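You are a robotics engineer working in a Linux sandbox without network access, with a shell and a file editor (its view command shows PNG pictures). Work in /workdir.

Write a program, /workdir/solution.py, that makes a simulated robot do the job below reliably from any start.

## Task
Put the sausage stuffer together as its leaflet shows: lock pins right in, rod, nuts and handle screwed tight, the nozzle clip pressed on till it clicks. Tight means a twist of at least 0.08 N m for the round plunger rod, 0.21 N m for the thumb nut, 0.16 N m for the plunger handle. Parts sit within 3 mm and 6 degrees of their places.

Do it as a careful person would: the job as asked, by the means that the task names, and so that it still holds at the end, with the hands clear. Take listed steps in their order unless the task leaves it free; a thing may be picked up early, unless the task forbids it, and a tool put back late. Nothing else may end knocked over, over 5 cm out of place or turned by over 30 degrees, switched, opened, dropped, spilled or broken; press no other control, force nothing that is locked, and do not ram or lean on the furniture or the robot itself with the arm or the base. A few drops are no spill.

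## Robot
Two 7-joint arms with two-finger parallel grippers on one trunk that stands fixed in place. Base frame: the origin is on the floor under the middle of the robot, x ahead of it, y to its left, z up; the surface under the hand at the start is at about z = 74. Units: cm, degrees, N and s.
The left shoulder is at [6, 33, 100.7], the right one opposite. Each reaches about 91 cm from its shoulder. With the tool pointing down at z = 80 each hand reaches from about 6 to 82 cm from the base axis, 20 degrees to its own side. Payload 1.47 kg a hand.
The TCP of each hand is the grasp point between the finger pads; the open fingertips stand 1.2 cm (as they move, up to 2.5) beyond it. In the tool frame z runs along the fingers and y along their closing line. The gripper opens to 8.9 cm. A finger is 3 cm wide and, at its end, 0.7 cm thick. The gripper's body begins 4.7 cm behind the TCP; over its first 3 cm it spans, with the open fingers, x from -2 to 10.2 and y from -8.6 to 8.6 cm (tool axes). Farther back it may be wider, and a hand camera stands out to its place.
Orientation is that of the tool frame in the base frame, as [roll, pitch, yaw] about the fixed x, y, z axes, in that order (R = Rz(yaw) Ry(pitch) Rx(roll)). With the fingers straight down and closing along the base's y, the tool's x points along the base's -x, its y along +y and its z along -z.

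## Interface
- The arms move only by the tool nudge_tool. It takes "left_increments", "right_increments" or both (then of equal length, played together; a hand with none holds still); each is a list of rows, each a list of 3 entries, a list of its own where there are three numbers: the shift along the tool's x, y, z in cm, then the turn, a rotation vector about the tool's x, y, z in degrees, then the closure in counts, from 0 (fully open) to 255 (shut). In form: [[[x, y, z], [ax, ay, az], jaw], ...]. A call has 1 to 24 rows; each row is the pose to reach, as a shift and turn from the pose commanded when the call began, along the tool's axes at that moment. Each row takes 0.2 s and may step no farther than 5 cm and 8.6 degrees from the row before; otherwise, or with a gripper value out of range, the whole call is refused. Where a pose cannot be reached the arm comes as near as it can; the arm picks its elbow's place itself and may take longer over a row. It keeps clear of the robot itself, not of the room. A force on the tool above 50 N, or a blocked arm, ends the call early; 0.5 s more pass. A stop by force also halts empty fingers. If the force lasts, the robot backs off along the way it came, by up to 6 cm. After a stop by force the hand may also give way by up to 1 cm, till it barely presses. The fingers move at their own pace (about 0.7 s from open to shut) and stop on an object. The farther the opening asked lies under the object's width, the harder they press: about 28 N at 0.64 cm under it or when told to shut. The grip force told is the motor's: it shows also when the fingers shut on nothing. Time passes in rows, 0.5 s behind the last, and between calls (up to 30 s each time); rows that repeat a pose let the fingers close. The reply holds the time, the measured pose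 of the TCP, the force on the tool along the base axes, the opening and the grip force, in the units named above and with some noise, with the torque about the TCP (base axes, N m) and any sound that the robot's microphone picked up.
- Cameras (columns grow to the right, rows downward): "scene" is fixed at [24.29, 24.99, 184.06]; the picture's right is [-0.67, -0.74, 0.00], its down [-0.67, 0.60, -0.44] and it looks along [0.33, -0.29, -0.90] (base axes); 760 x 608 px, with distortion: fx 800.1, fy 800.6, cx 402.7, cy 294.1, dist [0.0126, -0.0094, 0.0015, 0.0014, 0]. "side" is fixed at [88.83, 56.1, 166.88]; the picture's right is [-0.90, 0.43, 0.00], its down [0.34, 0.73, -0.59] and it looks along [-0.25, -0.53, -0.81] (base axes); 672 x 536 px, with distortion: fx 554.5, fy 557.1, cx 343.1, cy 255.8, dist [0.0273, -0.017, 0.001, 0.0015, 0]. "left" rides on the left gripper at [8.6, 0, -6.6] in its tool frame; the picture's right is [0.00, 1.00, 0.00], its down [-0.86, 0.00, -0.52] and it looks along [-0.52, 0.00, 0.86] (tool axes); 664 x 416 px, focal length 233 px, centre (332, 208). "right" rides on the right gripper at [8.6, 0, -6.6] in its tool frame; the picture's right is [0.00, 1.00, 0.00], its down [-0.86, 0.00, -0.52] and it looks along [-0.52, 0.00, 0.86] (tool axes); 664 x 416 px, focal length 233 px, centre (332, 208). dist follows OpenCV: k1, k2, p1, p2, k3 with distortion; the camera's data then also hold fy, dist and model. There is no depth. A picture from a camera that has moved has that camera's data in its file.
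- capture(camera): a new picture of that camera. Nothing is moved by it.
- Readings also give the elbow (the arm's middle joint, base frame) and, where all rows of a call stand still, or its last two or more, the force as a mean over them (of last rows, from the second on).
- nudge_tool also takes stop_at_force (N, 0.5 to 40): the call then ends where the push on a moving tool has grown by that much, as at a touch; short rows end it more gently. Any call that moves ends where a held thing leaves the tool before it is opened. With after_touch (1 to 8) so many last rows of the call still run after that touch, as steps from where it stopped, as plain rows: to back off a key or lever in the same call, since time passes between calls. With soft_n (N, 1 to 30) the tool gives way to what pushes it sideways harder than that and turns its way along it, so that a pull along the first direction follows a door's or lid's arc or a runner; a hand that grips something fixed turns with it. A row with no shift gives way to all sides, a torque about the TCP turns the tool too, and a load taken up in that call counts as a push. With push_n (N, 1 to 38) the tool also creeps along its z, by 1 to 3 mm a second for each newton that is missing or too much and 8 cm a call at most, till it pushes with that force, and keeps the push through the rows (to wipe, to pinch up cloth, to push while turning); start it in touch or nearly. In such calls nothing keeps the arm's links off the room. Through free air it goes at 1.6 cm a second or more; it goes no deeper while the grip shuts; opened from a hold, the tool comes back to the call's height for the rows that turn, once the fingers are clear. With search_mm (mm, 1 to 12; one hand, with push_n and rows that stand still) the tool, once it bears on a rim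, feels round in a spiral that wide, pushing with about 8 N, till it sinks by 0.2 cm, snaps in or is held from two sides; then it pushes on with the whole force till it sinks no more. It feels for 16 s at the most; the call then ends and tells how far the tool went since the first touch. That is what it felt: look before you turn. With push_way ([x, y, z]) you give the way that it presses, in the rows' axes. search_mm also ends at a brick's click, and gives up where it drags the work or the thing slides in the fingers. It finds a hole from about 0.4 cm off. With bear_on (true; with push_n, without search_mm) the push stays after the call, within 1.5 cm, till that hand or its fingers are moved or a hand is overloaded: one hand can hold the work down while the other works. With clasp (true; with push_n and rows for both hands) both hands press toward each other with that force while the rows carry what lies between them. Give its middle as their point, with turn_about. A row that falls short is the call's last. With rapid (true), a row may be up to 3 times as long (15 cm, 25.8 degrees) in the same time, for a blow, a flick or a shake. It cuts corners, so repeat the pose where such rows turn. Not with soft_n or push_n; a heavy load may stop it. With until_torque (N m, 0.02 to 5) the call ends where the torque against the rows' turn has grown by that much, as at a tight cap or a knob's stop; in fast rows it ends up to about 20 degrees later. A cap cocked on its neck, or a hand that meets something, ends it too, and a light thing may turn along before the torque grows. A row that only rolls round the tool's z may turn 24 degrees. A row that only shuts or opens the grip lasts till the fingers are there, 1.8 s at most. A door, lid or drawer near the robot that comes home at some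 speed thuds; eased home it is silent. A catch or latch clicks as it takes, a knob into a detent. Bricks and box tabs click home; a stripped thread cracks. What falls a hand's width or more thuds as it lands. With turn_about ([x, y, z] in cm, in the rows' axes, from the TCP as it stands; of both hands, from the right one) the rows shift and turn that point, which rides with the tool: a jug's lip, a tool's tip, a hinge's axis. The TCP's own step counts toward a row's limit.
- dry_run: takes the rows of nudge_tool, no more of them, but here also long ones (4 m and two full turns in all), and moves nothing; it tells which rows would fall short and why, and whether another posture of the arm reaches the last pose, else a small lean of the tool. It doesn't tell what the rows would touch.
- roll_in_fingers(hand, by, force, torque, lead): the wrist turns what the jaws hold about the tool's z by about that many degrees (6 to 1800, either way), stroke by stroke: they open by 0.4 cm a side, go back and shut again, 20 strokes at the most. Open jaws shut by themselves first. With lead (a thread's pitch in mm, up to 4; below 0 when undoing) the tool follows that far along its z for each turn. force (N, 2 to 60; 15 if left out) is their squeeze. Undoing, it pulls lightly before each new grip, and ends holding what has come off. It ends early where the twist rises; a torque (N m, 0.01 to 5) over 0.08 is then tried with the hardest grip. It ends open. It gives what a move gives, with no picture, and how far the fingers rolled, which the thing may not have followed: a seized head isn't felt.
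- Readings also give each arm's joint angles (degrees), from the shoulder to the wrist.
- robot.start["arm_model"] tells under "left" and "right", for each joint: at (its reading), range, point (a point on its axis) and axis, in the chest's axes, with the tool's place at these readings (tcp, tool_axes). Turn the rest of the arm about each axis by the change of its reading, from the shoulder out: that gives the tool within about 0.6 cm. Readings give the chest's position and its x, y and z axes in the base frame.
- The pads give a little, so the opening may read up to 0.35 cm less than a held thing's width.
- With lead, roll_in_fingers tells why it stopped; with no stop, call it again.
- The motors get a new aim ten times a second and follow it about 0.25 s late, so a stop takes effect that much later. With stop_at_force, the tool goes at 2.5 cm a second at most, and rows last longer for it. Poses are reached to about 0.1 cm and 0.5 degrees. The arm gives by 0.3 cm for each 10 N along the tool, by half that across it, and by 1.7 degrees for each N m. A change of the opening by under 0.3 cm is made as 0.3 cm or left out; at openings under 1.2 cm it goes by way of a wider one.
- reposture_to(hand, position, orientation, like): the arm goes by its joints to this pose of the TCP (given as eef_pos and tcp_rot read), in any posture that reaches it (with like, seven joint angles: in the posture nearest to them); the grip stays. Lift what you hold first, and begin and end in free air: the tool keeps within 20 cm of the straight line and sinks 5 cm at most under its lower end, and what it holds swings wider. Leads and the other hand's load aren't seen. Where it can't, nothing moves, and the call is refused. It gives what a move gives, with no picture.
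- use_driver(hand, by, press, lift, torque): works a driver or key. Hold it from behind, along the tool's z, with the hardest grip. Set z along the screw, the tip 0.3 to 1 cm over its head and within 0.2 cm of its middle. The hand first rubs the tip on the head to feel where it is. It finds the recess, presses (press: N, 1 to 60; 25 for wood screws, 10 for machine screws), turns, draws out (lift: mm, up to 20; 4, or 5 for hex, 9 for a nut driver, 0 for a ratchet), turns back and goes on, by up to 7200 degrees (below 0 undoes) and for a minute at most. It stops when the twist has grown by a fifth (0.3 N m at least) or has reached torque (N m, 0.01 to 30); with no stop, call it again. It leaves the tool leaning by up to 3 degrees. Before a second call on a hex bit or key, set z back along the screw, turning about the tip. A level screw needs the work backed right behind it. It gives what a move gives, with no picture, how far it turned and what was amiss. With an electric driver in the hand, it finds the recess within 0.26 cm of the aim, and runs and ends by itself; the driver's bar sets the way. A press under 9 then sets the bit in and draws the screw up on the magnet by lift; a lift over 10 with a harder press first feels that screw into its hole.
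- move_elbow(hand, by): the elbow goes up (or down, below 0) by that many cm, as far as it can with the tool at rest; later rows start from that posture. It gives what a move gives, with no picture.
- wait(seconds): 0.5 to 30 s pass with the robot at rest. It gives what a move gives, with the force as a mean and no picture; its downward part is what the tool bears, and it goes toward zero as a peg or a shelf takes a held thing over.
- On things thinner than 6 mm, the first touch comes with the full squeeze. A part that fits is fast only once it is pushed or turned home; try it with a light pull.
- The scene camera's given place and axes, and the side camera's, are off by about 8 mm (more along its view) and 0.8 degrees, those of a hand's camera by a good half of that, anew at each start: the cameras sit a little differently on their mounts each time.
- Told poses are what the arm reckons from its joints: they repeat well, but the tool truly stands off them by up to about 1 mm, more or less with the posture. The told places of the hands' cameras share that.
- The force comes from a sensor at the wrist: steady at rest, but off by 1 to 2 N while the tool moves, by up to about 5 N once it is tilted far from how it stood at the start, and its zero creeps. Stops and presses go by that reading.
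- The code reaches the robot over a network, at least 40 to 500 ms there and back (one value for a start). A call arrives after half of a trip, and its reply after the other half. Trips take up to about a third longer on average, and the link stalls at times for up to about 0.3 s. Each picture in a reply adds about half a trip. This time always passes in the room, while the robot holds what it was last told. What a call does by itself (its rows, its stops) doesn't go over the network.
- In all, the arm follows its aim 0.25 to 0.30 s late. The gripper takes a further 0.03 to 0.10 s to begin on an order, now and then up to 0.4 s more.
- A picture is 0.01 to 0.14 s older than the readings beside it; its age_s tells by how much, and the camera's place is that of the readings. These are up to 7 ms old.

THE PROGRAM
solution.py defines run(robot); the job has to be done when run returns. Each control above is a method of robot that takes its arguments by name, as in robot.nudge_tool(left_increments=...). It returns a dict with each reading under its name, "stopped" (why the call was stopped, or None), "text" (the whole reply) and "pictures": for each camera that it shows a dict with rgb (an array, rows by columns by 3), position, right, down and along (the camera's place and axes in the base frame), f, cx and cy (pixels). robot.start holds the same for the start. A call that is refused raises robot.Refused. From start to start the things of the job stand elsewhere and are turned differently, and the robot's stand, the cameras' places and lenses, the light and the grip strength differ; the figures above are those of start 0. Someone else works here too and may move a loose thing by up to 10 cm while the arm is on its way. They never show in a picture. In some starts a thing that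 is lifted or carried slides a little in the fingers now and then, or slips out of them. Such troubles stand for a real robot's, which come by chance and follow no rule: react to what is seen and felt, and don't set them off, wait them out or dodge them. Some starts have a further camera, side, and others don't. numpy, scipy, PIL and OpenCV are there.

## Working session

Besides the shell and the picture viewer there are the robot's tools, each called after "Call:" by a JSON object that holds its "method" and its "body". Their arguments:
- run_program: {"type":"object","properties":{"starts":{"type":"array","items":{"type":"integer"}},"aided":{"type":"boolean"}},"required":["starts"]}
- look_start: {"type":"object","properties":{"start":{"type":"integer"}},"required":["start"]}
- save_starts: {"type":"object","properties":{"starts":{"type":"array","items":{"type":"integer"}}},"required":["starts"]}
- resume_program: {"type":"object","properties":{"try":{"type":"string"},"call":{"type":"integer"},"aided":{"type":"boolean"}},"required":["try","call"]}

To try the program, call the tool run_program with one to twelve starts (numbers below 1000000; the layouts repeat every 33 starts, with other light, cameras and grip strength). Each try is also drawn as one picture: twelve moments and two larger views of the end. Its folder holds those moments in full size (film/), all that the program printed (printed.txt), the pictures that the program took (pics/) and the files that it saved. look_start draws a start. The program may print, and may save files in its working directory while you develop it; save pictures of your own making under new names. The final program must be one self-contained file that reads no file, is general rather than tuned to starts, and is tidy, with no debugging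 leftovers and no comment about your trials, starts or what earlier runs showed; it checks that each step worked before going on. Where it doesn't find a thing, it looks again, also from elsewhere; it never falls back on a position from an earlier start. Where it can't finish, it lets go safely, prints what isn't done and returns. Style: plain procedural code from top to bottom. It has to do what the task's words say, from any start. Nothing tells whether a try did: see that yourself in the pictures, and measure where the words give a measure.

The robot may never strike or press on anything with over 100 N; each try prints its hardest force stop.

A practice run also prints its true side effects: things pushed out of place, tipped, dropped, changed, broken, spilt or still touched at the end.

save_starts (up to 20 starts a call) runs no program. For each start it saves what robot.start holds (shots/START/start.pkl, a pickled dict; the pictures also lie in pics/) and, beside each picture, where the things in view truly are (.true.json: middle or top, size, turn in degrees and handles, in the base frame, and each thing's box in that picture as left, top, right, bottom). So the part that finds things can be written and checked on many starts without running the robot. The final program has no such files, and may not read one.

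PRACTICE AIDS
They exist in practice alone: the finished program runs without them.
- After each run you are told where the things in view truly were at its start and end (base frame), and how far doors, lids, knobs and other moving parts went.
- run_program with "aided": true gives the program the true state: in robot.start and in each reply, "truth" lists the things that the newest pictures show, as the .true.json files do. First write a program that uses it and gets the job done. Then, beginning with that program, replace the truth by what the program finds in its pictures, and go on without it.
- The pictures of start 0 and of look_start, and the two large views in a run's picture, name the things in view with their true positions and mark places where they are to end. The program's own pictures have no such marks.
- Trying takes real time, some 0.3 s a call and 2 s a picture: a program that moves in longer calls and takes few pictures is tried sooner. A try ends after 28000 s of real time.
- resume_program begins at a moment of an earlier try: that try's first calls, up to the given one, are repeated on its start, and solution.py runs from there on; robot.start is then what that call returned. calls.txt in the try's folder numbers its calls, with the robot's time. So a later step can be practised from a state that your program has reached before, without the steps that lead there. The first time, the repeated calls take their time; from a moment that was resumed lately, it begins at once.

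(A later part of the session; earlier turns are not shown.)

Call:
{"method": "run_program", "body": {"starts": [112,113,114,115,116,117,118,119,120,121,122,123], "aided": false}}

```text
start 112: the program ran to its end; ended at 722 s after 310 calls; force stops 0; side effects: none; picture: runs/048_start112/film.png
truly, at the start (base frame, cm): stuffer base middle [66.4, 8.1, 77.7], turned -92.0 degrees; yellow gasket middle [50.3, -8.2, 75.5], turned -116.0 degrees; white piston middle [80.8, -23.1, 76.3], turned 165.0 degrees; blue seal middle [45.3, -18.6, 75.6], turned -116.0 degrees; steel barrel middle [73.2, -10.5, 79.0], turned -98.0 degrees; square post middle [72.8, 34.3, 84.3], turned -99.0 degrees; lock pin middle [49.4, 14.2, 74.8], turned -99.0 degrees; square post middle [71.3, 24.4, 84.3], turned -99.0 degrees; lock pin middle [50.0, 9.9, 74.8], turned -92.0 degrees; red crossbar middle [64.1, -27.6, 74.7], turned 98.0 degrees; white nozzle middle [62.0, 43.4, 76.8], turned -87.0 degrees; thumb nut middle [49.9, 2.5, 74.9], turned 174.0 degrees; thumb nut middle [44.9, 1.5, 74.9], turned 106.0 degrees; round plunger rod middle [72.0, 29.4, 81.1], turned -99.0 degrees; plunger handle middle [60.1, 26.3, 75.1], turned -90.0 degrees; nozzle clip middle [40.5, 16.2, 74.7], turned -41.0 degrees
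truly, at the end (base frame, cm): stuffer base middle [62.4, 2.2, 77.7], turned -96.0 degrees; yellow gasket middle [62.4, 2.2, 80.3], turned -118.0 degrees; white piston middle [62.4, 2.2, 83.7], turned -127.0 degrees; blue seal middle [62.4, 2.2, 82.8], turned 118.0 degrees; steel barrel middle [62.4, 2.1, 85.6], turned -45.0 degrees; square post middle [72.7, 34.3, 84.3], turned -99.0 degrees; lock pin middle [49.4, 14.2, 74.8], turned -99.0 degrees; square post middle [71.2, 24.4, 84.3], turned -99.0 degrees; lock pin middle [50.0, 9.9, 74.8], turned -92.0 degrees; red crossbar middle [64.1, -27.6, 74.7], turned 98.0 degrees; white nozzle middle [62.0, 43.4, 76.8], turned -87.0 degrees; thumb nut middle [49.9, 2.5, 74.9], turned 174.0 degrees; thumb nut middle [44.9, 1.5, 74.9], turned 106.0 degrees; round plunger rod middle [62.4, 2.2, 91.2], turned 99.0 degrees; plunger handle middle [60.1, 26.3, 75.1], turned -90.0 degrees; nozzle clip middle [40.5, 16.2, 74.7], turned -41.0 degrees
Trouble: the post 2 slipped out of the fingers.
Trouble: the post 2 cannot be found.
Not done: post 2, post 1, pin 1, pin 2, crossbar, nut 1, nut 2, handle, nozzle, clip.

start 113: the program ran to its end; ended at 2173 s after 1154 calls; force stops 0; side effects: none; picture: runs/048_start113/film.png
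truly, at the start (base frame, cm): stuffer base middle [71.5, 9.4, 77.7], turned -85.0 degrees; yellow gasket middle [54.3, -12.0, 75.5], turned -100.0 degrees; white piston middle [73.7, -32.3, 76.3], turned -6.0 degrees; blue seal middle [52.2, -23.3, 75.6], turned -100.0 degrees; steel barrel middle [77.7, -15.2, 79.0], turned -68.0 degrees; square post middle [78.5, 35.5, 84.3], turned -90.0 degrees; lock pin middle [58.2, 16.5, 74.8], turned -56.0 degrees; square post middle [78.5, 25.5, 84.3], turned -90.0 degrees; lock pin middle [58.7, 9.1, 74.8], turned -73.0 degrees; red crossbar middle [67.6, -16.2, 74.7], turned -88.0 degrees; white nozzle middle [60.7, 45.0, 76.8], turned -64.0 degrees; thumb nut middle [44.5, 5.5, 74.9], turned -41.0 degrees; thumb nut middle [54.9, -0.4, 74.9], turned -121.0 degrees; round plunger rod middle [78.5, 30.5, 81.1], turned -90.0 degrees; plunger handle middle [69.3, 30.0, 75.1], turned -132.0 degrees; nozzle clip middle [60.9, 36.5, 74.7], turned 72.0 degrees
truly, at the end (base frame, cm): stuffer base middle [57.1, 7.2, 77.7], turned -92.0 degrees; yellow gasket middle [57.1, 7.1, 80.3], turned -163.0 degrees; white piston middle [57.2, 7.2, 83.7], turned 171.0 degrees; blue seal middle [57.3, 7.2, 82.8], turned -99.0 degrees; steel barrel middle [57.5, 7.2, 85.8], turned 34.0 degrees; square post middle [57.5, 15.4, 85.0], turned -95.0 degrees; lock pin middle [56.6, 15.4, 77.6], turned -96.0 degrees; square post middle [56.8, -0.9, 85.0], turned -95.0 degrees; lock pin middle [55.9, -0.9, 77.6], turned -90.0 degrees; red crossbar middle [57.2, 7.3, 92.7], turned -92.0 degrees; white nozzle middle [47.5, 7.7, 77.6], turned -93.0 degrees; thumb nut middle [57.5, 15.4, 94.3], turned -178.0 degrees; thumb nut middle [56.8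, -0.9, 94.3], turned 179.0 degrees; round plunger rod middle [57.2, 7.2, 91.2], turned -19.0 degrees; plunger handle middle [57.2, 7.2, 97.9], turned -92.0 degrees; nozzle clip middle [43.9, 1.9, 74.7], turned 141.0 degrees
Trouble: the clip does not click.
Trouble: the clip does not click.
Trouble: the clip does not click.
Trouble: the clip does not click.
Trouble: the clip does not click.
Trouble: the clip does not click.
Trouble: the clip does not click.
Trouble: the clip does not click.
Not done: clip.

start 114: the program ran to its end; ended at 1489 s after 725 calls; force stops 0; side effects: none; picture: runs/048_start114/film.png
truly, at the start (base frame, cm): stuffer base middle [68.2, 9.5, 77.7], turned -96.0 degrees; yellow gasket middle [43.6, -11.1, 75.5], turned -74.0 degrees; white piston middle [89.9, -20.7, 76.3], turned 140.0 degrees; blue seal middle [46.8, -22.1, 75.6], turned -74.0 degrees; steel barrel middle [71.8, -14.4, 79.0], turned -92.0 degrees; square post middle [73.5, 35.5, 84.3], turned -90.0 degrees; lock pin middle [50.7, 16.3, 74.8], turned -97.0 degrees; square post middle [73.5, 25.5, 84.3], turned -90.0 degrees; lock pin middle [56.1, 20.7, 74.8], turned -83.0 degrees; red crossbar middle [63.0, -13.8, 74.7], turned -85.0 degrees; white nozzle middle [51.9, 43.0, 76.8], turned -77.0 degrees; thumb nut middle [53.8, 5.7, 74.9], turned -38.0 degrees; thumb nut middle [56.9, -5.4, 74.9], turned 77.0 degrees; round plunger rod middle [73.5, 30.5, 81.1], turned -90.0 degrees; plunger handle middle [58.8, 34.1, 75.1], turned 7.0 degrees; nozzle clip middle [47.9, 22.1, 74.7], turned 164.0 degrees
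truly, at the end (base frame, cm): stuffer base middle [60.2, 1.7, 77.7], turned -89.0 degrees; yellow gasket middle [60.2, 1.7, 80.3], turned -164.0 degrees; white piston middle [60.4, 1.6, 83.7], turned -26.0 degrees; blue seal middle [60.4, 1.7, 82.8], turned 32.0 degrees; steel barrel middle [60.3, 1.7, 85.6], turned -2.0 degrees; square post middle [60.1, 9.9, 85.0], turned 88.0 degrees; lock pin middle [59.5, -6.4, 77.6], turned -86.0 degrees; square post middle [60.3, -6.5, 85.0], turned -92.0 degrees; lock pin middle [59.3, 9.9, 77.6], turned -93.0 degrees; red crossbar middle [60.3, 1.7, 92.7], turned 91.0 degrees; white nozzle middle [50.5, 1.6, 77.6], turned -90.0 degrees; thumb nut middle [60.1, 9.9, 94.3], turned 71.0 degrees; thumb nut middle [60.3, -6.5, 94.3], turned -47.0 degrees; round plunger rod middle [60.4, 1.6, 91.2], turned 120.0 degrees; plunger handle middle [60.4, 1.6, 97.9], turned -89.0 degrees; nozzle clip middle [54.7, 1.6, 79.8], turned 91.0 degrees
The sausage stuffer is put together.

start 115: the program ran to its end; ended at 1329 s after 762 calls; force stops 0; side effects: none; picture: runs/048_start115/film.png
truly, at the start (base frame, cm): stuffer base middle [72.4, 7.3, 77.7], turned -94.0 degrees; yellow gasket middle [56.5, -8.7, 75.5], turned -94.0 degrees; white piston middle [87.8, -26.0, 76.3], turned -55.0 degrees; blue seal middle [55.6, -20.1, 75.6], turned -94.0 degrees; steel barrel middle [77.4, -12.8, 79.0], turned 163.0 degrees; square post middle [75.9, 33.3, 84.3], turned -105.0 degrees; lock pin middle [52.5, 14.8, 74.8], turned -85.0 degrees; square post middle [73.3, 23.6, 84.3], turned -105.0 degrees; lock pin middle [54.4, 9.6, 74.8], turned -110.0 degrees; red crossbar middle [67.4, -18.0, 74.7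], turned -87.0 degrees; white nozzle middle [53.4, 38.0, 76.8], turned -99.0 degrees; thumb nut middle [57.7, 1.6, 74.9], turned -28.0 degrees; thumb nut middle [43.4, 3.4, 74.9], turned 123.0 degrees; round plunger rod middle [74.6, 28.5, 81.1], turned -105.0 degrees; plunger handle middle [55.6, 19.7, 75.1], turned 179.0 degrees; nozzle clip middle [64.4, 40.9, 74.7], turned -12.0 degrees
truly, at the end (base frame, cm): stuffer base middle [56.9, 9.7, 77.7], turned -93.0 degrees; yellow gasket middle [56.9, 9.7, 80.3], turned -158.0 degrees; white piston middle [56.9, 9.6, 83.7], turned 175.0 degrees; blue seal middle [56.9, 9.6, 82.8], turned 80.0 degrees; steel barrel middle [57.0, 9.7, 85.6], turned -96.0 degrees; square post middle [57.3, 17.8, 85.0], turned 86.0 degrees; lock pin middle [56.5, 17.9, 77.6], turned -96.0 degrees; square post middle [56.5, 1.5, 85.0], turned -95.0 degrees; lock pin middle [55.7, 1.6, 77.6], turned -89.0 degrees; red crossbar middle [56.9, 9.7, 92.7], turned -93.0 degrees; white nozzle middle [47.2, 10.1, 77.6], turned -93.0 degrees; thumb nut middle [56.5, 1.5, 94.3], turned 168.0 degrees; thumb nut middle [57.3, 17.8, 94.3], turned -56.0 degrees; round plunger rod middle [56.9, 9.6, 91.2], turned -56.0 degrees; plunger handle middle [56.9, 9.6, 97.9], turned 87.0 degrees; nozzle clip middle [51.4, 10.0, 79.8], turned 88.0 degrees
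The sausage stuffer is put together.

start 116: the program ran to its end; ended at 1553 s after 909 calls; force stops 0; side effects: none; picture: runs/048_start116/film.png
truly, at the start (base frame, cm): stuffer base middle [67.8, 1.7, 77.7], turned -93.0 degrees; yellow gasket middle [47.1, -17.6, 75.5], turned -90.0 degrees; white piston middle [84.6, -31.9, 76.3], turned -153.0 degrees; blue seal middle [47.1, -29.1, 75.6], turned -90.0 degrees; steel barrel middle [73.3, -17.4, 79.0], turned -94.0 degrees; square post middle [73.5, 30.5, 84.3], turned -90.0 degrees; lock pin middle [56.5, 9.6, 74.8], turned -104.0 degrees; square post middle [73.5, 20.5, 84.3], turned -90.0 degrees; lock pin middle [52.3, 4.3, 74.8], turned -66.0 degrees; red crossbar middle [64.6, -21.2, 74.7], turned -91.0 degrees; white nozzle middle [49.0, 37.9, 76.8], turned -86.0 degrees; thumb nut middle [57.8, -13.9, 74.9], turned 122.0 degrees; thumb nut middle [54.6, -5.1, 74.9], turned -85.0 degrees; round plunger rod middle [73.5, 25.5, 81.1], turned -90.0 degrees; plunger handle middle [60.6, 21.0, 75.1], turned -166.0 degrees; nozzle clip middle [56.2, 30.8, 74.7], turned -27.0 degrees
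truly, at the end (base frame, cm): stuffer base middle [58.9, 2.6, 77.7], turned -90.0 degrees; yellow gasket middle [58.9, 2.6, 80.3], turned -151.0 degrees; white piston middle [58.8, 2.7, 83.7], turned 64.0 degrees; blue seal middle [58.8, 2.6, 82.8], turned 116.0 degrees; steel barrel middle [58.9, 2.6, 85.6], turned -179.0 degrees; square post middle [58.8, 10.8, 85.0], turned -92.0 degrees; lock pin middle [58.0, 10.9, 77.6], turned -92.0 degrees; square post middle [58.9, -5.6, 85.0], turned 87.0 degrees; lock pin middle [58.1, -5.5, 77.6], turned -92.0 degrees; red crossbar middle [58.9, 2.6, 92.7], turned 90.0 degrees; white nozzle middle [49.2, 2.6, 77.6], turned -90.0 degrees; thumb nut middle [58.9, -5.6, 94.3], turned -117.0 degrees; thumb nut middle [58.8, 10.8, 94.3], turned 68.0 degrees; round plunger rod middle [58.8, 2.7, 91.2], turned 144.0 degrees; plunger handle middle [58.8, 2.7, 97.9], turned 91.0 degrees; nozzle clip middle [53.3, 2.6, 79.8], turned 90.0 degrees
Trouble: the barrel has slid in the fingers.
Trouble: the barrel slipped out of the fingers.
Trouble: the post 2 met something on its way.
Trouble: the post 2 has slid in the fingers.
The sausage stuffer is put together.

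start 117: the program ran to its end; ended at 1262 s after 733 calls; force stops 0; side effects: none; picture: runs/048_start117/film.png
truly, at the start (base frame, cm): stuffer base middle [67.8, -3.2, 77.7], turned -94.0 degrees; yellow gasket middle [54.7, -21.8, 75.5], turned -99.0 degrees; white piston middle [74.3, -42.7, 76.3], turned -129.0 degrees; blue seal middle [52.9, -33.2, 75.6], turned -99.0 degrees; steel barrel middle [73.0, -26.1, 79.0], turned -76.0 degrees; square post middle [73.5, 25.5, 84.3], turned -90.0 degrees; lock pin middle [55.0, 7.9, 74.8], turned -96.0 degrees; square post middle [73.5, 15.5, 84.3], turned -90.0 degrees; lock pin middle [54.0, -3.2, 74.8], turned -88.0 degrees; red crossbar middle [63.5, -30.4, 74.7], turned -88.0 degrees; white nozzle middle [61.4, 30.3, 76.8], turned -86.0 degrees; thumb nut middle [47.1, -10.4, 74.9], turned -143.0 degrees; thumb nut middle [43.2, -17.4, 74.9], turned -113.0 degrees; round plunger rod middle [73.5, 20.5, 81.1], turned -90.0 degrees; plunger handle middle [58.8, 17.4, 75.1], turned -58.0 degrees; nozzle clip middle [48.0, 2.9, 74.7], turned -78.0 degrees
truly, at the end (base frame, cm): stuffer base middle [59.7, -1.5, 77.7], turned -95.0 degrees; yellow gasket middle [59.8, -1.6, 80.3], turned -163.0 degrees; white piston middle [59.7, -1.5, 83.7], turned -73.0 degrees; blue seal middle [59.7, -1.5, 82.8], turned -146.0 degrees; steel barrel middle [59.8, -1.5, 85.6], turned -52.0 degrees; square post middle [60.4, 6.6, 85.0], turned -97.0 degrees; lock pin middle [59.5, 6.7, 77.6], turned -93.0 degrees; square post middle [59.0, -9.7, 85.0], turned -98.0 degrees; lock pin middle [58.2, -9.7, 77.6], turned -94.0 degrees; red crossbar middle [59.8, -1.5, 92.7], turned -94.0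 degrees; white nozzle middle [50.1, -0.8, 77.6], turned -94.0 degrees; thumb nut middle [60.4, 6.6, 94.3], turned 92.0 degrees; thumb nut middle [59.0, -9.7, 94.3], turned 136.0 degrees; round plunger rod middle [59.7, -1.5, 91.2], turned 72.0 degrees; plunger handle middle [59.7, -1.5, 97.9], turned -95.0 degrees; nozzle clip middle [54.2, -1.1, 79.8], turned 86.0 degrees
The sausage stuffer is put together.

start 118: the program ran to its end; ended at 1308 s after 713 calls; force stops 0; side effects: none; picture: runs/048_start118/film.png
truly, at the start (base frame, cm): stuffer base middle [65.1, 6.6, 77.7], turned -93.0 degrees; yellow gasket middle [52.7, -14.6, 75.5], turned -81.0 degrees; white piston middle [73.6, -26.5, 76.3], turned 46.0 degrees; blue seal middle [54.6, -25.9, 75.6], turned -81.0 degrees; steel barrel middle [71.9, -12.9, 79.0], turned -76.0 degrees; square post middle [73.1, 34.9, 84.3], turned -95.0 degrees; lock pin middle [52.8, 15.2, 74.8], turned -116.0 degrees; square post middle [72.2, 24.9, 84.3], turned -95.0 degrees; lock pin middle [52.0, 9.6, 74.8], turned -79.0 degrees; red crossbar middle [63.5, -16.5, 74.7], turned -90.0 degrees; white nozzle middle [53.9, 43.3, 76.8], turned -68.0 degrees; thumb nut middle [45.3, 4.4, 74.9], turned -137.0 degrees; thumb nut middle [43.2, -5.1, 74.9], turned 20.0 degrees; round plunger rod middle [72.6, 29.9, 81.1], turned -95.0 degrees; plunger handle middle [60.3, 25.8, 75.1], turned 129.0 degrees; nozzle clip middle [39.7, 12.8, 74.7], turned -78.0 degrees
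truly, at the end (base frame, cm): stuffer base middle [56.7, 7.6, 77.7], turned -90.0 degrees; yellow gasket middle [56.8, 7.6, 80.3], turned 25.0 degrees; white piston middle [56.7, 7.7, 83.7], turned -159.0 degrees; blue seal middle [56.7, 7.6, 82.8], turned 167.0 degrees; steel barrel middle [56.8, 7.6, 85.6], turned 13.0 degrees; square post middle [56.7, 15.8, 85.0], turned 88.0 degrees; lock pin middle [55.8, 15.7, 77.6], turned -93.0 degrees; square post middle [56.8, -0.6, 85.0], turned 87.0 degrees; lock pin middle [56.0, -0.6, 77.6], turned -91.0 degrees; red crossbar middle [56.7, 7.5, 92.7], turned -89.0 degrees; white nozzle middle [47.1, 7.4, 77.6], turned -88.0 degrees; thumb nut middle [56.7, 15.8, 94.3], turned -121.0 degrees; thumb nut middle [56.8, -0.6, 94.3], turned 143.0 degrees; round plunger rod middle [56.7, 7.7, 91.2], turned -26.0 degrees; plunger handle middle [56.7, 7.7, 97.9], turned -89.0 degrees; nozzle clip middle [51.2, 7.5, 79.8], turned 90.0 degrees
The sausage stuffer is put together.

start 119: the program ran to its end; ended at 1495 s after 858 calls; force stops 0; side effects: none; picture: runs/048_start119/film.png
truly, at the start (base frame, cm): stuffer base middle [69.2, 2.7, 77.7], turned -90.0 degrees; yellow gasket middle [58.8, -15.2, 75.5], turned -91.0 degrees; white piston middle [80.8, -29.4, 76.3], turned -36.0 degrees; blue seal middle [58.5, -26.7, 75.6], turned -91.0 degrees; steel barrel middle [77.4, -17.5, 79.0], turned -91.0 degrees; square post middle [77.0, 31.6, 84.3], turned -87.0 degrees; lock pin middle [53.6, 9.2, 74.8], turned -94.0 degrees; square post middle [77.6, 21.7, 84.3], turned -87.0 degrees; lock pin middle [55.6, 3.4, 74.8], turned -100.0 degrees; red crossbar middle [69.0, -21.2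, 74.7], turned -91.0 degrees; white nozzle middle [54.8, 27.7, 76.8], turned -78.0 degrees; thumb nut middle [53.1, -3.1, 74.9], turned 15.0 degrees; thumb nut middle [45.7, -17.9, 74.9], turned -9.0 degrees; round plunger rod middle [77.3, 26.7, 81.1], turned -87.0 degrees; plunger handle middle [66.8, 23.7, 75.1], turned -155.0 degrees; nozzle clip middle [51.9, 17.1, 74.7], turned -66.0 degrees
truly, at the end (base frame, cm): stuffer base middle [56.7, 5.7, 77.7], turned -90.0 degrees; yellow gasket middle [56.7, 5.7, 80.3], turned -167.0 degrees; white piston middle [56.8, 5.6, 83.7], turned -108.0 degrees; blue seal middle [56.8, 5.6, 82.8], turned 50.0 degrees; steel barrel middle [56.8, 5.7, 85.6], turned 14.0 degrees; square post middle [56.7, 13.9, 85.0], turned -93.0 degrees; lock pin middle [55.9, 14.0, 77.6], turned -91.0 degrees; square post middle [56.7, -2.5, 85.0], turned -93.0 degrees; lock pin middle [55.9, -2.4, 77.6], turned -87.0 degrees; red crossbar middle [56.7, 5.7, 92.7], turned -89.0 degrees; white nozzle middle [47.0, 5.7, 77.6], turned -88.0 degrees; thumb nut middle [56.7, 13.9, 94.3], turned -165.0 degrees; thumb nut middle [56.7, -2.5, 94.3], turned -159.0 degrees; round plunger rod middle [56.8, 5.6, 91.2], turned 19.0 degrees; plunger handle middle [56.8, 5.6, 97.9], turned -90.0 degrees; nozzle clip middle [51.1, 5.7, 79.8], turned 90.0 degrees
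Trouble: the piston slipped out of the fingers.
Trouble: the seal slipped out of the fingers.
Trouble: the handle slipped out of the fingers.
The sausage stuffer is put together.

start 120: the program ran to its end; ended at 1329 s after 703 calls; force stops 0; side effects: none; picture: runs/048_start120/film.png
truly, at the start (base frame, cm): stuffer base middle [68.0, 9.1, 77.7], turned -112.0 degrees; yellow gasket middle [50.0, -10.4, 75.5], turned -93.0 degrees; white piston middle [62.8, -33.6, 76.3], turned 168.0 degrees; blue seal middle [49.4, -21.8, 75.6], turned -93.0 degrees; steel barrel middle [72.9, -10.2, 79.0], turned -93.0 degrees; square post middle [72.0, 39.3, 84.3], turned -87.0 degrees; lock pin middle [48.8, 14.6, 74.8], turned -110.0 degrees; square post middle [72.5, 29.3, 84.3], turned -87.0 degrees; lock pin middle [52.6, 2.0, 74.8], turned -115.0 degrees; red crossbar middle [63.5, -16.5, 74.7], turned -90.0 degrees; white nozzle middle [47.3, 37.9, 76.8], turned -95.0 degrees; thumb nut middle [42.6, 16.8, 74.9], turned 7.0 degrees; thumb nut middle [37.5, -10.3, 74.9], turned 76.0 degrees; round plunger rod middle [72.3, 34.3, 81.1], turned -87.0 degrees; plunger handle middle [65.3, 32.8, 75.6], turned -90.0 degrees; nozzle clip middle [51.3, 26.1, 74.7], turned -97.0 degrees
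truly, at the end (base frame, cm): stuffer base middle [56.6, 9.1, 77.7], turned -98.0 degrees; yellow gasket middle [56.6, 9.1, 80.3], turned -165.0 degrees; white piston middle [56.7, 9.0, 83.7], turned 158.0 degrees; blue seal middle [56.6, 9.0, 82.8], turned 36.0 degrees; steel barrel middle [56.7, 9.1, 85.6], turned 2.0 degrees; square post middle [57.8, 17.3, 85.0], turned 79.0 degrees; lock pin middle [57.0, 17.4, 77.6], turned -102.0 degrees; square post middle [55.5, 1.0, 85.0], turned -102.0 degrees; lock pin middle [54.6, 1.2, 77.6], turned -100.0 degrees; red crossbar middle [56.7, 9.1, 92.7], turned -98.0 degrees; white nozzle middle [47.1, 10.5, 77.6], turned -97.0 degrees; thumb nut middle [57.8, 17.3, 94.3], turned -122.0 degrees; thumb nut middle [55.5, 1.0, 94.3], turned 126.0 degrees; round plunger rod middle [56.7, 9.0, 91.2], turned 79.0 degrees; plunger handle middle [56.7, 9.0, 97.9], turned 82.0 degrees; nozzle clip middle [51.2, 10.0, 79.8], turned 82.0 degrees
Trouble: the crossbar did not go in.
The sausage stuffer is put together.

start 121: the program ran to its end; ended at 1545 s after 804 calls; force stops 0; side effects: none; picture: runs/048_start121/film.png
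truly, at the start (base frame, cm): stuffer base middle [70.2, 8.0, 77.7], turned -85.0 degrees; yellow gasket middle [52.8, -12.5, 75.5], turned -106.0 degrees; white piston middle [72.3, -24.4, 76.3], turned -107.0 degrees; blue seal middle [49.6, -23.6, 75.6], turned -106.0 degrees; steel barrel middle [72.2, -11.0, 79.0], turned -89.0 degrees; square post middle [72.7, 36.8, 84.3], turned -86.0 degrees; lock pin middle [48.3, 15.1, 74.8], turned -77.0 degrees; square post middle [73.3, 26.8, 84.3], turned -86.0 degrees; lock pin middle [56.6, 15.4, 74.8], turned -88.0 degrees; red crossbar middle [62.8, -16.7, 74.7], turned -89.0 degrees; white nozzle middle [55.4, 43.1, 76.8], turned -86.0 degrees; thumb nut middle [54.9, 5.1, 74.9], turned 164.0 degrees; thumb nut middle [52.7, -2.7, 74.9], turned -17.0 degrees; round plunger rod middle [73.0, 31.8, 81.1], turned -86.0 degrees; plunger handle middle [61.8, 31.4, 75.1], turned 140.0 degrees; nozzle clip middle [48.5, 27.0, 74.7], turned 56.0 degrees
truly, at the end (base frame, cm): stuffer base middle [57.5, 7.7, 77.7], turned -83.0 degrees; yellow gasket middle [57.6, 7.8, 80.3], turned -59.0 degrees; white piston middle [57.5, 7.9, 83.7], turned 93.0 degrees; blue seal middle [57.5, 7.9, 82.8], turned -21.0 degrees; steel barrel middle [57.6, 7.8, 85.6], turned 11.0 degrees; square post middle [56.5, 15.9, 85.0], turned -86.0 degrees; lock pin middle [57.7, -0.5, 77.6], turned -83.0 degrees; square post middle [58.5, -0.4, 85.0], turned 95.0 degrees; lock pin middle [55.7, 15.8, 77.6], turned -86.0 degrees; red crossbar middle [57.6, 7.8, 92.7], turned -83.0 degrees; white nozzle middle [47.9, 6.6, 77.6], turned -83.0 degrees; thumb nut middle [56.5, 15.9, 94.3], turned -130.0 degrees; thumb nut middle [58.5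, -0.3, 94.3], turned 133.0 degrees; round plunger rod middle [57.5, 7.9, 91.2], turned 156.0 degrees; plunger handle middle [57.5, 7.9, 97.9], turned 97.0 degrees; nozzle clip middle [52.0, 7.1, 79.8], turned 97.0 degrees
Trouble: the nut 1 has moved.
Trouble: the gasket slipped out of the fingers.
Trouble: the piston slipped out of the fingers.
The sausage stuffer is put together.

start 122: the program ran to its end; ended at 1378 s after 747 calls; force stops 0; side effects: none; picture: runs/048_start122/film.png
truly, at the start (base frame, cm): stuffer base middle [66.7, -3.5, 77.7], turned -89.0 degrees; yellow gasket middle [47.6, -22.6, 75.5], turned -80.0 degrees; white piston middle [78.8, -39.3, 76.3], turned 19.0 degrees; blue seal middle [49.6, -33.9, 75.6], turned -80.0 degrees; steel barrel middle [71.9, -23.5, 79.0], turned -84.0 degrees; square post middle [71.9, 28.7, 84.3], turned -85.0 degrees; lock pin middle [63.9, 10.6, 74.8], turned -78.0 degrees; square post middle [72.7, 18.7, 84.3], turned -85.0 degrees; lock pin middle [54.0, 6.2, 74.8], turned -88.0 degrees; red crossbar middle [62.3, -28.2, 74.7], turned -90.0 degrees; white nozzle middle [57.1, 29.7, 76.8], turned -103.0 degrees; thumb nut middle [53.5, -4.5, 74.9], turned -82.0 degrees; thumb nut middle [55.4, -11.4, 74.9], turned -86.0 degrees; round plunger rod middle [72.3, 23.7, 81.1], turned -85.0 degrees; plunger handle middle [54.6, 17.5, 75.1], turned -134.0 degrees; nozzle clip middle [37.0, 11.5, 74.7], turned -9.0 degrees
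truly, at the end (base frame, cm): stuffer base middle [59.7, -1.1, 77.7], turned -88.0 degrees; yellow gasket middle [59.8, -1.1, 80.3], turned -154.0 degrees; white piston middle [59.8, -1.0, 83.7], turned -8.0 degrees; blue seal middle [59.8, -1.0, 82.8], turned 148.0 degrees; steel barrel middle [59.8, -1.0, 85.6], turned -66.0 degrees; square post middle [59.5, 7.1, 85.0], turned -91.0 degrees; lock pin middle [58.7, 7.1, 77.6], turned -89.0 degrees; square post middle [60.0, -9.2, 85.0], turned -90.0 degrees; lock pin middle [59.1, -9.2, 77.6], turned -86.0 degrees; red crossbar middle [59.8, -1.1, 92.7], turned -88.0 degrees; white nozzle middle [50.1, -1.4, 77.6], turned -88.0 degrees; thumb nut middle [59.5, 7.1, 94.3], turned 10.0 degrees; thumb nut middle [60.0, -9.2, 94.3], turned 30.0 degrees; round plunger rod middle [59.8, -1.0, 91.2], turned -101.0 degrees; plunger handle middle [59.8, -1.0, 97.9], turned -89.0 degrees; nozzle clip middle [54.2, -1.2, 79.8], turned 91.0 degrees
Trouble: the fingers did not close on the nut 1 as they should.
Trouble: the nut 1 has moved.
The sausage stuffer is put together.

start 123: the program ran to its end; ended at 1517 s after 747 calls; force stops 0; side effects: none; picture: runs/048_start123/film.png
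truly, at the start (base frame, cm): stuffer base middle [68.1, 5.3, 77.7], turned -91.0 degrees; yellow gasket middle [51.3, -17.1, 75.5], turned -126.0 degrees; white piston middle [78.3, -32.4, 76.3], turned -130.0 degrees; blue seal middle [44.7, -26.5, 75.6], turned -126.0 degrees; steel barrel middle [71.3, -17.6, 79.0], turned -57.0 degrees; square post middle [72.6, 34.0, 84.3], turned -85.0 degrees; lock pin middle [53.6, 9.6, 74.8], turned -111.0 degrees; square post middle [73.4, 24.0, 84.3], turned -85.0 degrees; lock pin middle [53.3, -5.4, 74.8], turned -99.0 degrees; red crossbar middle [61.9, -24.6, 74.7], turned 90.0 degrees; white nozzle middle [58.2, 38.5, 76.8], turned -103.0 degrees; thumb nut middle [41.0, 8.1, 74.9], turned 9.0 degrees; thumb nut middle [48.1, 2.5, 74.9], turned -35.0 degrees; round plunger rod middle [73.0, 29.0, 81.1], turned -85.0 degrees; plunger handle middle [62.3, 26.0, 75.1], turned 71.0 degrees; nozzle clip middle [54.4, 17.6, 74.7], turned -124.0 degrees
truly, at the end (base frame, cm): stuffer base middle [60.1, 3.1, 77.7], turned -87.0 degrees; yellow gasket middle [60.1, 3.1, 80.3], turned -153.0 degrees; white piston middle [60.1, 3.1, 83.7], turned 103.0 degrees; blue seal middle [60.1, 3.2, 82.8], turned 164.0 degrees; steel barrel middle [60.1, 3.1, 85.6], turned -39.0 degrees; square post middle [59.6, 11.3, 85.0], turned -89.0 degrees; lock pin middle [58.8, 11.2, 77.6], turned -90.0 degrees; square post middle [60.6, -5.1, 85.0], turned -89.0 degrees; lock pin middle [59.7, -5.2, 77.6], turned -85.0 degrees; red crossbar middle [60.1, 3.2, 92.7], turned 94.0 degrees; white nozzle middle [50.5, 2.4, 77.6], turned -86.0 degrees; thumb nut middle [59.6, 11.3, 94.3], turned 173.0 degrees; thumb nut middle [60.6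, -5.1, 94.3], turned -122.0 degrees; round plunger rod middle [60.1, 3.1, 91.2], turned 109.0 degrees; plunger handle middle [60.1, 3.1, 97.9], turned 93.0 degrees; nozzle clip middle [54.6, 2.8, 79.8], turned 93.0 degrees
Trouble: the handle slipped out of the fingers.
The sausage stuffer is put together.
```

```bash
cd /workdir && ls runs/048_start112 runs/048_start112/pics | head -150 | tr '\n' ' ' && echo && tail -40 runs/048_start112/calls.txt | cut -c1-260
```

```text
runs/048_start112: calls.txt film film.png pics printed.txt solution.py  runs/048_start112/pics: 000_left.json 000_left.png 000_right.json 000_right.png 000_scene.json 000_scene.png 000_side.json 000_side.png 006_left.json 006_left.png 009_left.json 009_left.png 012_left.json 012_left.png 014_left.json 014_left.png 019_right.json 019_right.png 022_right.json 022_right.png 025_right.json 025_right.png 027_right.json 027_right.png 030_right.json 030_right.png 032_right.json 032_right.png 035_right.json 035_right.png 039_left.json 039_left.png 041_left.json 041_left.png 044_left.json 044_left.png 049_right.json 049_right.png 055_right.json 055_right.png 059_right.json 059_right.png 065_right.json 065_right.png 070_right.json 070_right.png 076_right.json 076_right.png 079_right.json 079_right.png 085_right.json 085_right.png 090_left.json 090_left.png 098_left.json 098_left.png 103_right.json 103_right.png 108_right.json 108_right.png 112_right.json 112_right.png 114_right.json 114_right.png 119_right.json 119_right.png 123_right.json 123_right.png 128_right.json 128_right.png 131_right.json 131_right.png 134_right.json 134_right.png 139_right.json 139_right.png 143_right.json 143_right.png 148_right.json 148_right.png 152_right.json 152_right.png 154_right.json 154_right.png 159_right.json 159_right.png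 164_left.json 164_left.png 169_left.json 169_left.png 174_right.json 174_right.png 179_left.json 179_left.png 181_left.json 181_left.png 244_left.json 244_left.png 247_left.json 247_left.png 251_right.json 251_right.png 256_right.json 256_right.png 260_right.json 260_right.png 262_right.json 262_right.png 267_right.json 267_right.png 273_left.json 273_left.png 278_left.json 278_left.png 285_left.json 285_left.png 287_left.json 287_left.png 289_left.json 289_left.png 291_left.json 291_left.png 295_right.json 295_right.png 297_right.json 297_right.png 300_right.json 300_right.png 302_right.json 302_right.png 307_left.json 307_left.png 309_left.json 309_left.png 311_left.json 311_left.png 313_left.json 313_left.png 317_right.json 317_right.png 319_right.json 
271 573.5 s capture
272 580.8 s reposture_to
273 581.0 s capture
274 583.4 s reposture_to
275 583.6 s capture
276 587.7 s reposture_to
277 588.7 s nudge_tool
278 592.5 s reposture_to
279 592.7 s capture
280 594.9 s reposture_to
281 595.1 s capture
282 603.1 s reposture_to
283 603.4 s capture
284 606.0 s reposture_to
285 606.2 s capture
286 610.4 s reposture_to
287 641.4 s nudge_tool
288 645.3 s reposture_to
289 645.5 s capture
290 647.1 s reposture_to
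291 647.3 s capture
292 654.5 s reposture_to
293 654.7 s capture
294 656.3 s reposture_to
295 656.5 s capture
296 660.4 s reposture_to
297 661.3 s nudge_tool
298 665.4 s reposture_to
299 665.7 s capture
300 668.4 s reposture_to
301 671.0 s reposture_to
302 671.2 s capture
303 674.6 s reposture_to
304 677.3 s reposture_to
305 684.5 s reposture_to
306 685.9 s reposture_to
307 686.1 s capture
308 689.8 s reposture_to
309 720.8 s reposture_to
310 721.7 s reposture_to
```

View /workdir/runs/048_start112/film.png

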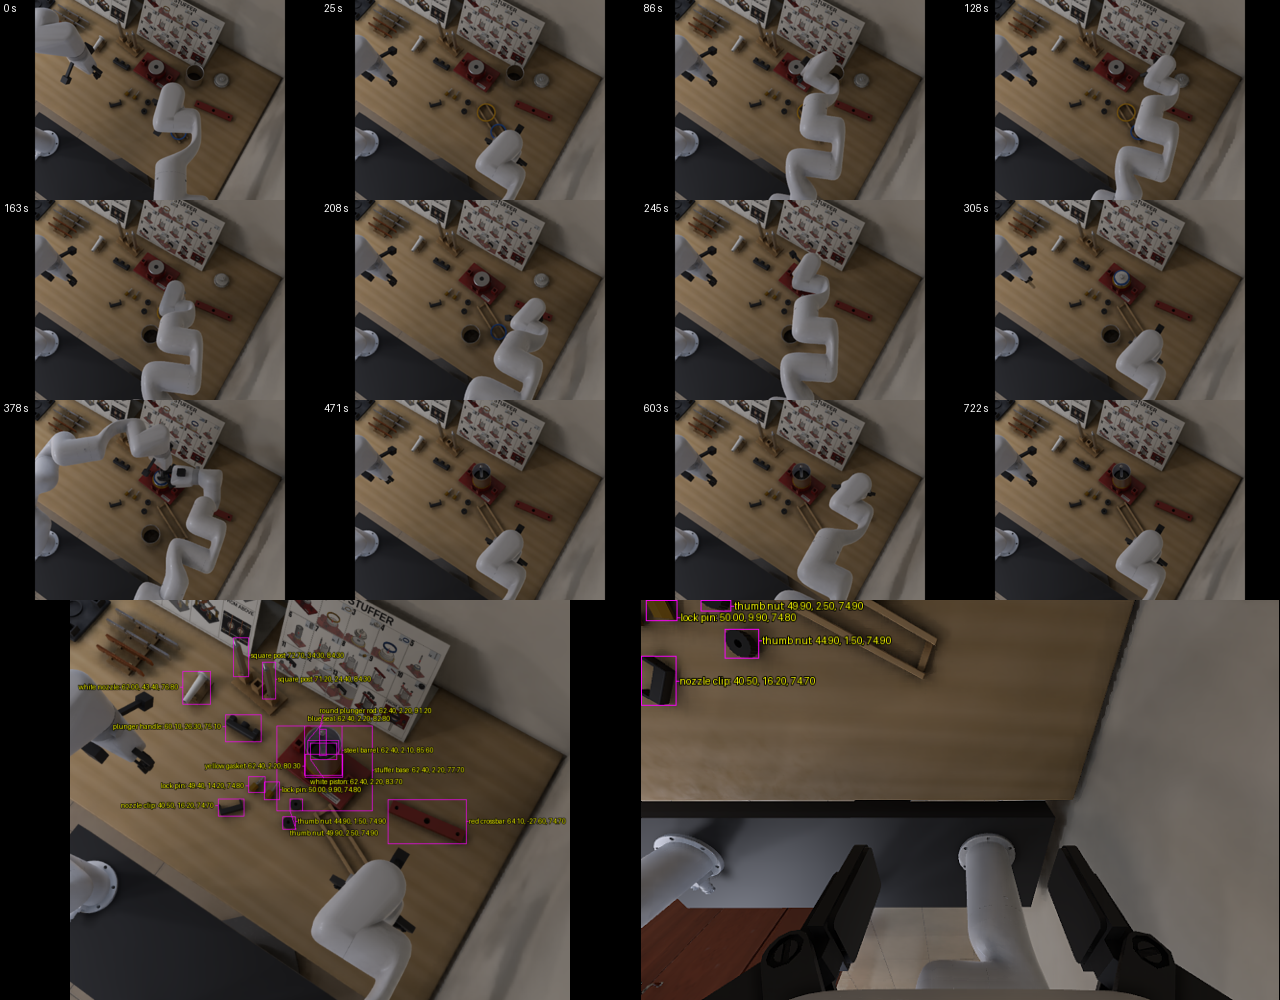

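View /workdir/runs/048_start113/film.png

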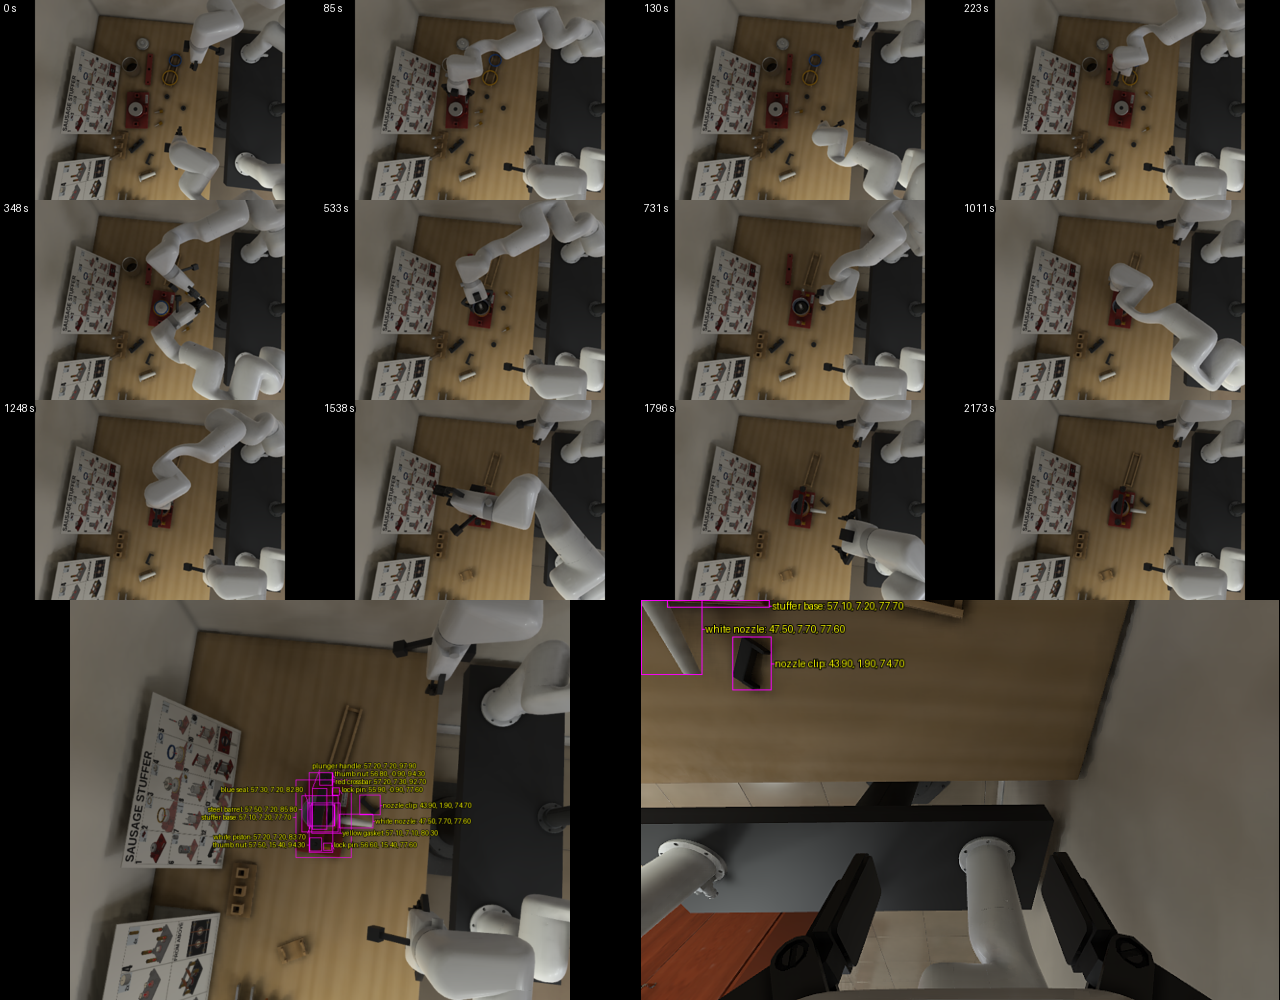

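```bash
cd /workdir && ls -la src dev | head -80 && wc -l src/* && grep -n "^def " solution.py | awk -F'[:(]' '{printf "%s:%s ", $1, $2}' | sed 's/def //g'
```

```text
dev:
total 132
drwxr-xr-x  2 agent agent 4096 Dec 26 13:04 .
drwxr-xr-x 14 agent agent 4096 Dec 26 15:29 ..
-rw-r--r--  1 agent agent  254 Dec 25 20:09 a.py
-rw-r--r--  1 agent agent  884 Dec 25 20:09 b.py
-rw-r--r--  1 agent agent  909 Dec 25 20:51 build.py
-rw-r--r--  1 agent agent  515 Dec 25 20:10 c.py
-rw-r--r--  1 agent agent 1477 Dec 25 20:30 col.py
-rw-r--r--  1 agent agent 3927 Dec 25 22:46 common.py
-rw-r--r--  1 agent agent 2523 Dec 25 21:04 dims.py
-rw-r--r--  1 agent agent 1053 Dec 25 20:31 e.py
-rw-r--r--  1 agent agent 1053 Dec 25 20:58 exp1.py
-rw-r--r--  1 agent agent  817 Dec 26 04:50 exp2.py
-rw-r--r--  1 agent agent 3291 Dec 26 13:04 fake.py
-rw-r--r--  1 agent agent 7378 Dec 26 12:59 hooks.py
-rw-r--r--  1 agent agent  592 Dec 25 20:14 k.py
-rwxr-xr-x  1 agent agent  128 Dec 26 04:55 k.sh
-rwxr-xr-x  1 agent agent  372 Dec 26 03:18 l.sh
-rw-r--r--  1 agent agent  701 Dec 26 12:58 lib.py
-rw-r--r--  1 agent agent 1038 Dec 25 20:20 m.py
-rwxr-xr-x  1 agent agent  238 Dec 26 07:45 m.sh
-rw-r--r--  1 agent agent 5622 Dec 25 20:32 meas.py
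-rw-r--r--  1 agent agent  648 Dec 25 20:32 meas1.py
-rw-r--r--  1 agent agent 2645 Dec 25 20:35 meas2.py
-rw-r--r--  1 agent agent 8002 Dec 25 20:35 models0.py
-rw-r--r--  1 agent agent  983 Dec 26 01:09 smoke.py
-rw-r--r--  1 agent agent  133 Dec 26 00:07 sub.py
-rw-r--r--  1 agent agent  292 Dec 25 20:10 tr.py
-rw-r--r--  1 agent agent 1353 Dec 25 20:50 truthpose.py
-rw-r--r--  1 agent agent 2767 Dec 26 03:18 v.py
-rw-r--r--  1 agent agent 2649 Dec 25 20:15 x0.py

src:
total 152
drwxr-xr-x  2 agent agent  4096 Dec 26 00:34 .
drwxr-xr-x 14 agent agent  4096 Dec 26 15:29 ..
-rw-r--r--  1 agent agent   532 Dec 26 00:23 00_head.py
-rw-r--r--  1 agent agent  9644 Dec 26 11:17 10_geom.py
-rw-r--r--  1 agent agent  6362 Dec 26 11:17 20_parts.py
-rw-r--r--  1 agent agent  7410 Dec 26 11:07 25_arm.py
-rw-r--r--  1 agent agent  8321 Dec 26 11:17 30_vision.py
-rw-r--r--  1 agent agent 14925 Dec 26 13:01 40_motion.py
-rw-r--r--  1 agent agent  6592 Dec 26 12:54 50_sight.py
-rw-r--r--  1 agent agent 13185 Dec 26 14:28 60_grasp.py
-rw-r--r--  1 agent agent  2515 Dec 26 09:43 65_survey.py
-rw-r--r--  1 agent agent 15413 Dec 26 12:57 66_locate.py
-rw-r--r--  1 agent agent 14210 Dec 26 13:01 70_handling.py
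-rw-r--r--  1 agent agent 14600 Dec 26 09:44 80_steps.py
-rw-r--r--  1 agent agent  5688 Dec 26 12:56 90_run.py
    17 src/00_head.py
   227 src/10_geom.py
   117 src/20_parts.py
   153 src/25_arm.py
   153 src/30_vision.py
   302 src/40_motion.py
   126 src/50_sight.py
   232 src/60_grasp.py
    54 src/65_survey.py
   273 src/66_locate.py
   318 src/70_handling.py
   322 src/80_steps.py
   144 src/90_run.py
  2438 total
22:shift 28:turn 39:inverse 46:apply 50:stepped 55:step_between 60:apart 65:unit 70:aimed 78:heading 82:levelled 86:wrapped 90:ramp 94:angle_between 107:edge_rows 114:straight_edge 122:round_edge 131:shape 138:box 150:tube 164:hexagon 176:spot 181:patch 187:moved_solids 193:moved 200:joined 204:into_solids 209:distances 219:gap 227:hidden 255:both_sides 259:base_shape 272:leaflet_shape 278:handle_shape 286:rack_shape 341:kind_of 345:shape_of 349:middle_of 354:resting 360:rests_of 377:set_wall 382:about_y 386:about_z 390:forward 409:wall_room 415:spare_reach 421:postures_for 449:strain 458:fingertip 463:pad_shape 468:linkage_shape 479:skin 499:finger_skin 504:linkage_skin 509:part_skin 513:placed 525:tints 531:learn_wood 541:colour_maps 558:make_view 565:camera_of 569:pixels_of 574:sample 580:outline 613:match_edges 635:fit 689:take_readings 699:order 706:note_lost 712:check_loads 721:nudge 736:glide 749:set_jaws 754:hand_solids 761:arm_solids 768:solids_of 772:obstacles 776:housing_gap 783:hand_gap 787:arm_gap 794:best_posture 818:raised 827:route_risk 847:way_out 853:in_the_open 860:shortened 867:grown_routes 882:routes 901:swings_wide 907:repose 926:tuck_in 933:travel 955:rest_pose 960:parked 965:make_way_for 981:look 986:view_from 994:fit_pose 1014:refit 1020:refit_group 1032:refit_machine 1037:refit_top 1050:refit_held 1060:finger_edges 1071:calibrate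 1093:viewpoint 1128:way_of 1132:grips_of 1155:grip_key 1160:crowding 1172:reach_cost 1177:lift_of 1182:taking 1199:leaving 1224:choose_grip 1246:seat_of 1250:blindness 1258:on_axis 1263:seating 1278:choose_touch 1294:seating_grips 1306:meeting 1332:look_from 1342:bench_views 1355:close_views 1364:on_bench 1373:find_wall 1396:edge_maps 1412:map_index 1417:unexplained 1429:views_of 1435:support 1446:turned 1458:taken_up 1465:looks_of 1472:sweep 1490:judged 1503:belief 1508:best_judged 1512:rolled_right 1525:guesses 1545:find 1562:look_again 1577:take_stock 1590:find_lost 1605:find_base 1619:find_fixtures 1630:survey 1659:grasp 1684:note_grip 1689:take 1700:draw_out 1710:check_grip 1727:grip_of 1731:draw_back 1737:let_go 1743:hand_over 1764:work_room 1769:free_spots 1787:good_spots 1806:spot_groups 1815:laying 1821:put_down 1842:move_part 1853:put_aside 1858:set_down 1865:loose_parts 1869:plan_pickup 1878:pick_up 1905:fetch 1922:swept_by_base 1928:in_the_way 1932:base_goal 1947:bring_base_near 1983:load_pose 1987:bring 1992:guided_seat 1998:line_up 2032:insert 2050:start_thread 2065:entered 2076:note_fitted 2081:not_fitted 2087:seen_on_seat 2095:press 2105:level_ring 2122:push_pin_home 2138:press_clip 2162:rolled 2167:roll 2172:twist 2176:upright 2181:regrip 2198:bear_down 2205:tighten 2219:align_handle 2227:screw_tight 2245:take_hold 2259:find_on_thread 2270:hold_piston 2280:centre_plunger 2302:on_its_seat 2312:confirm 2320:bring_to_seat 2344:fit_part 2365:get_clear 2384:recover 2394:keep_trying 2411:finish 2427:run 
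```

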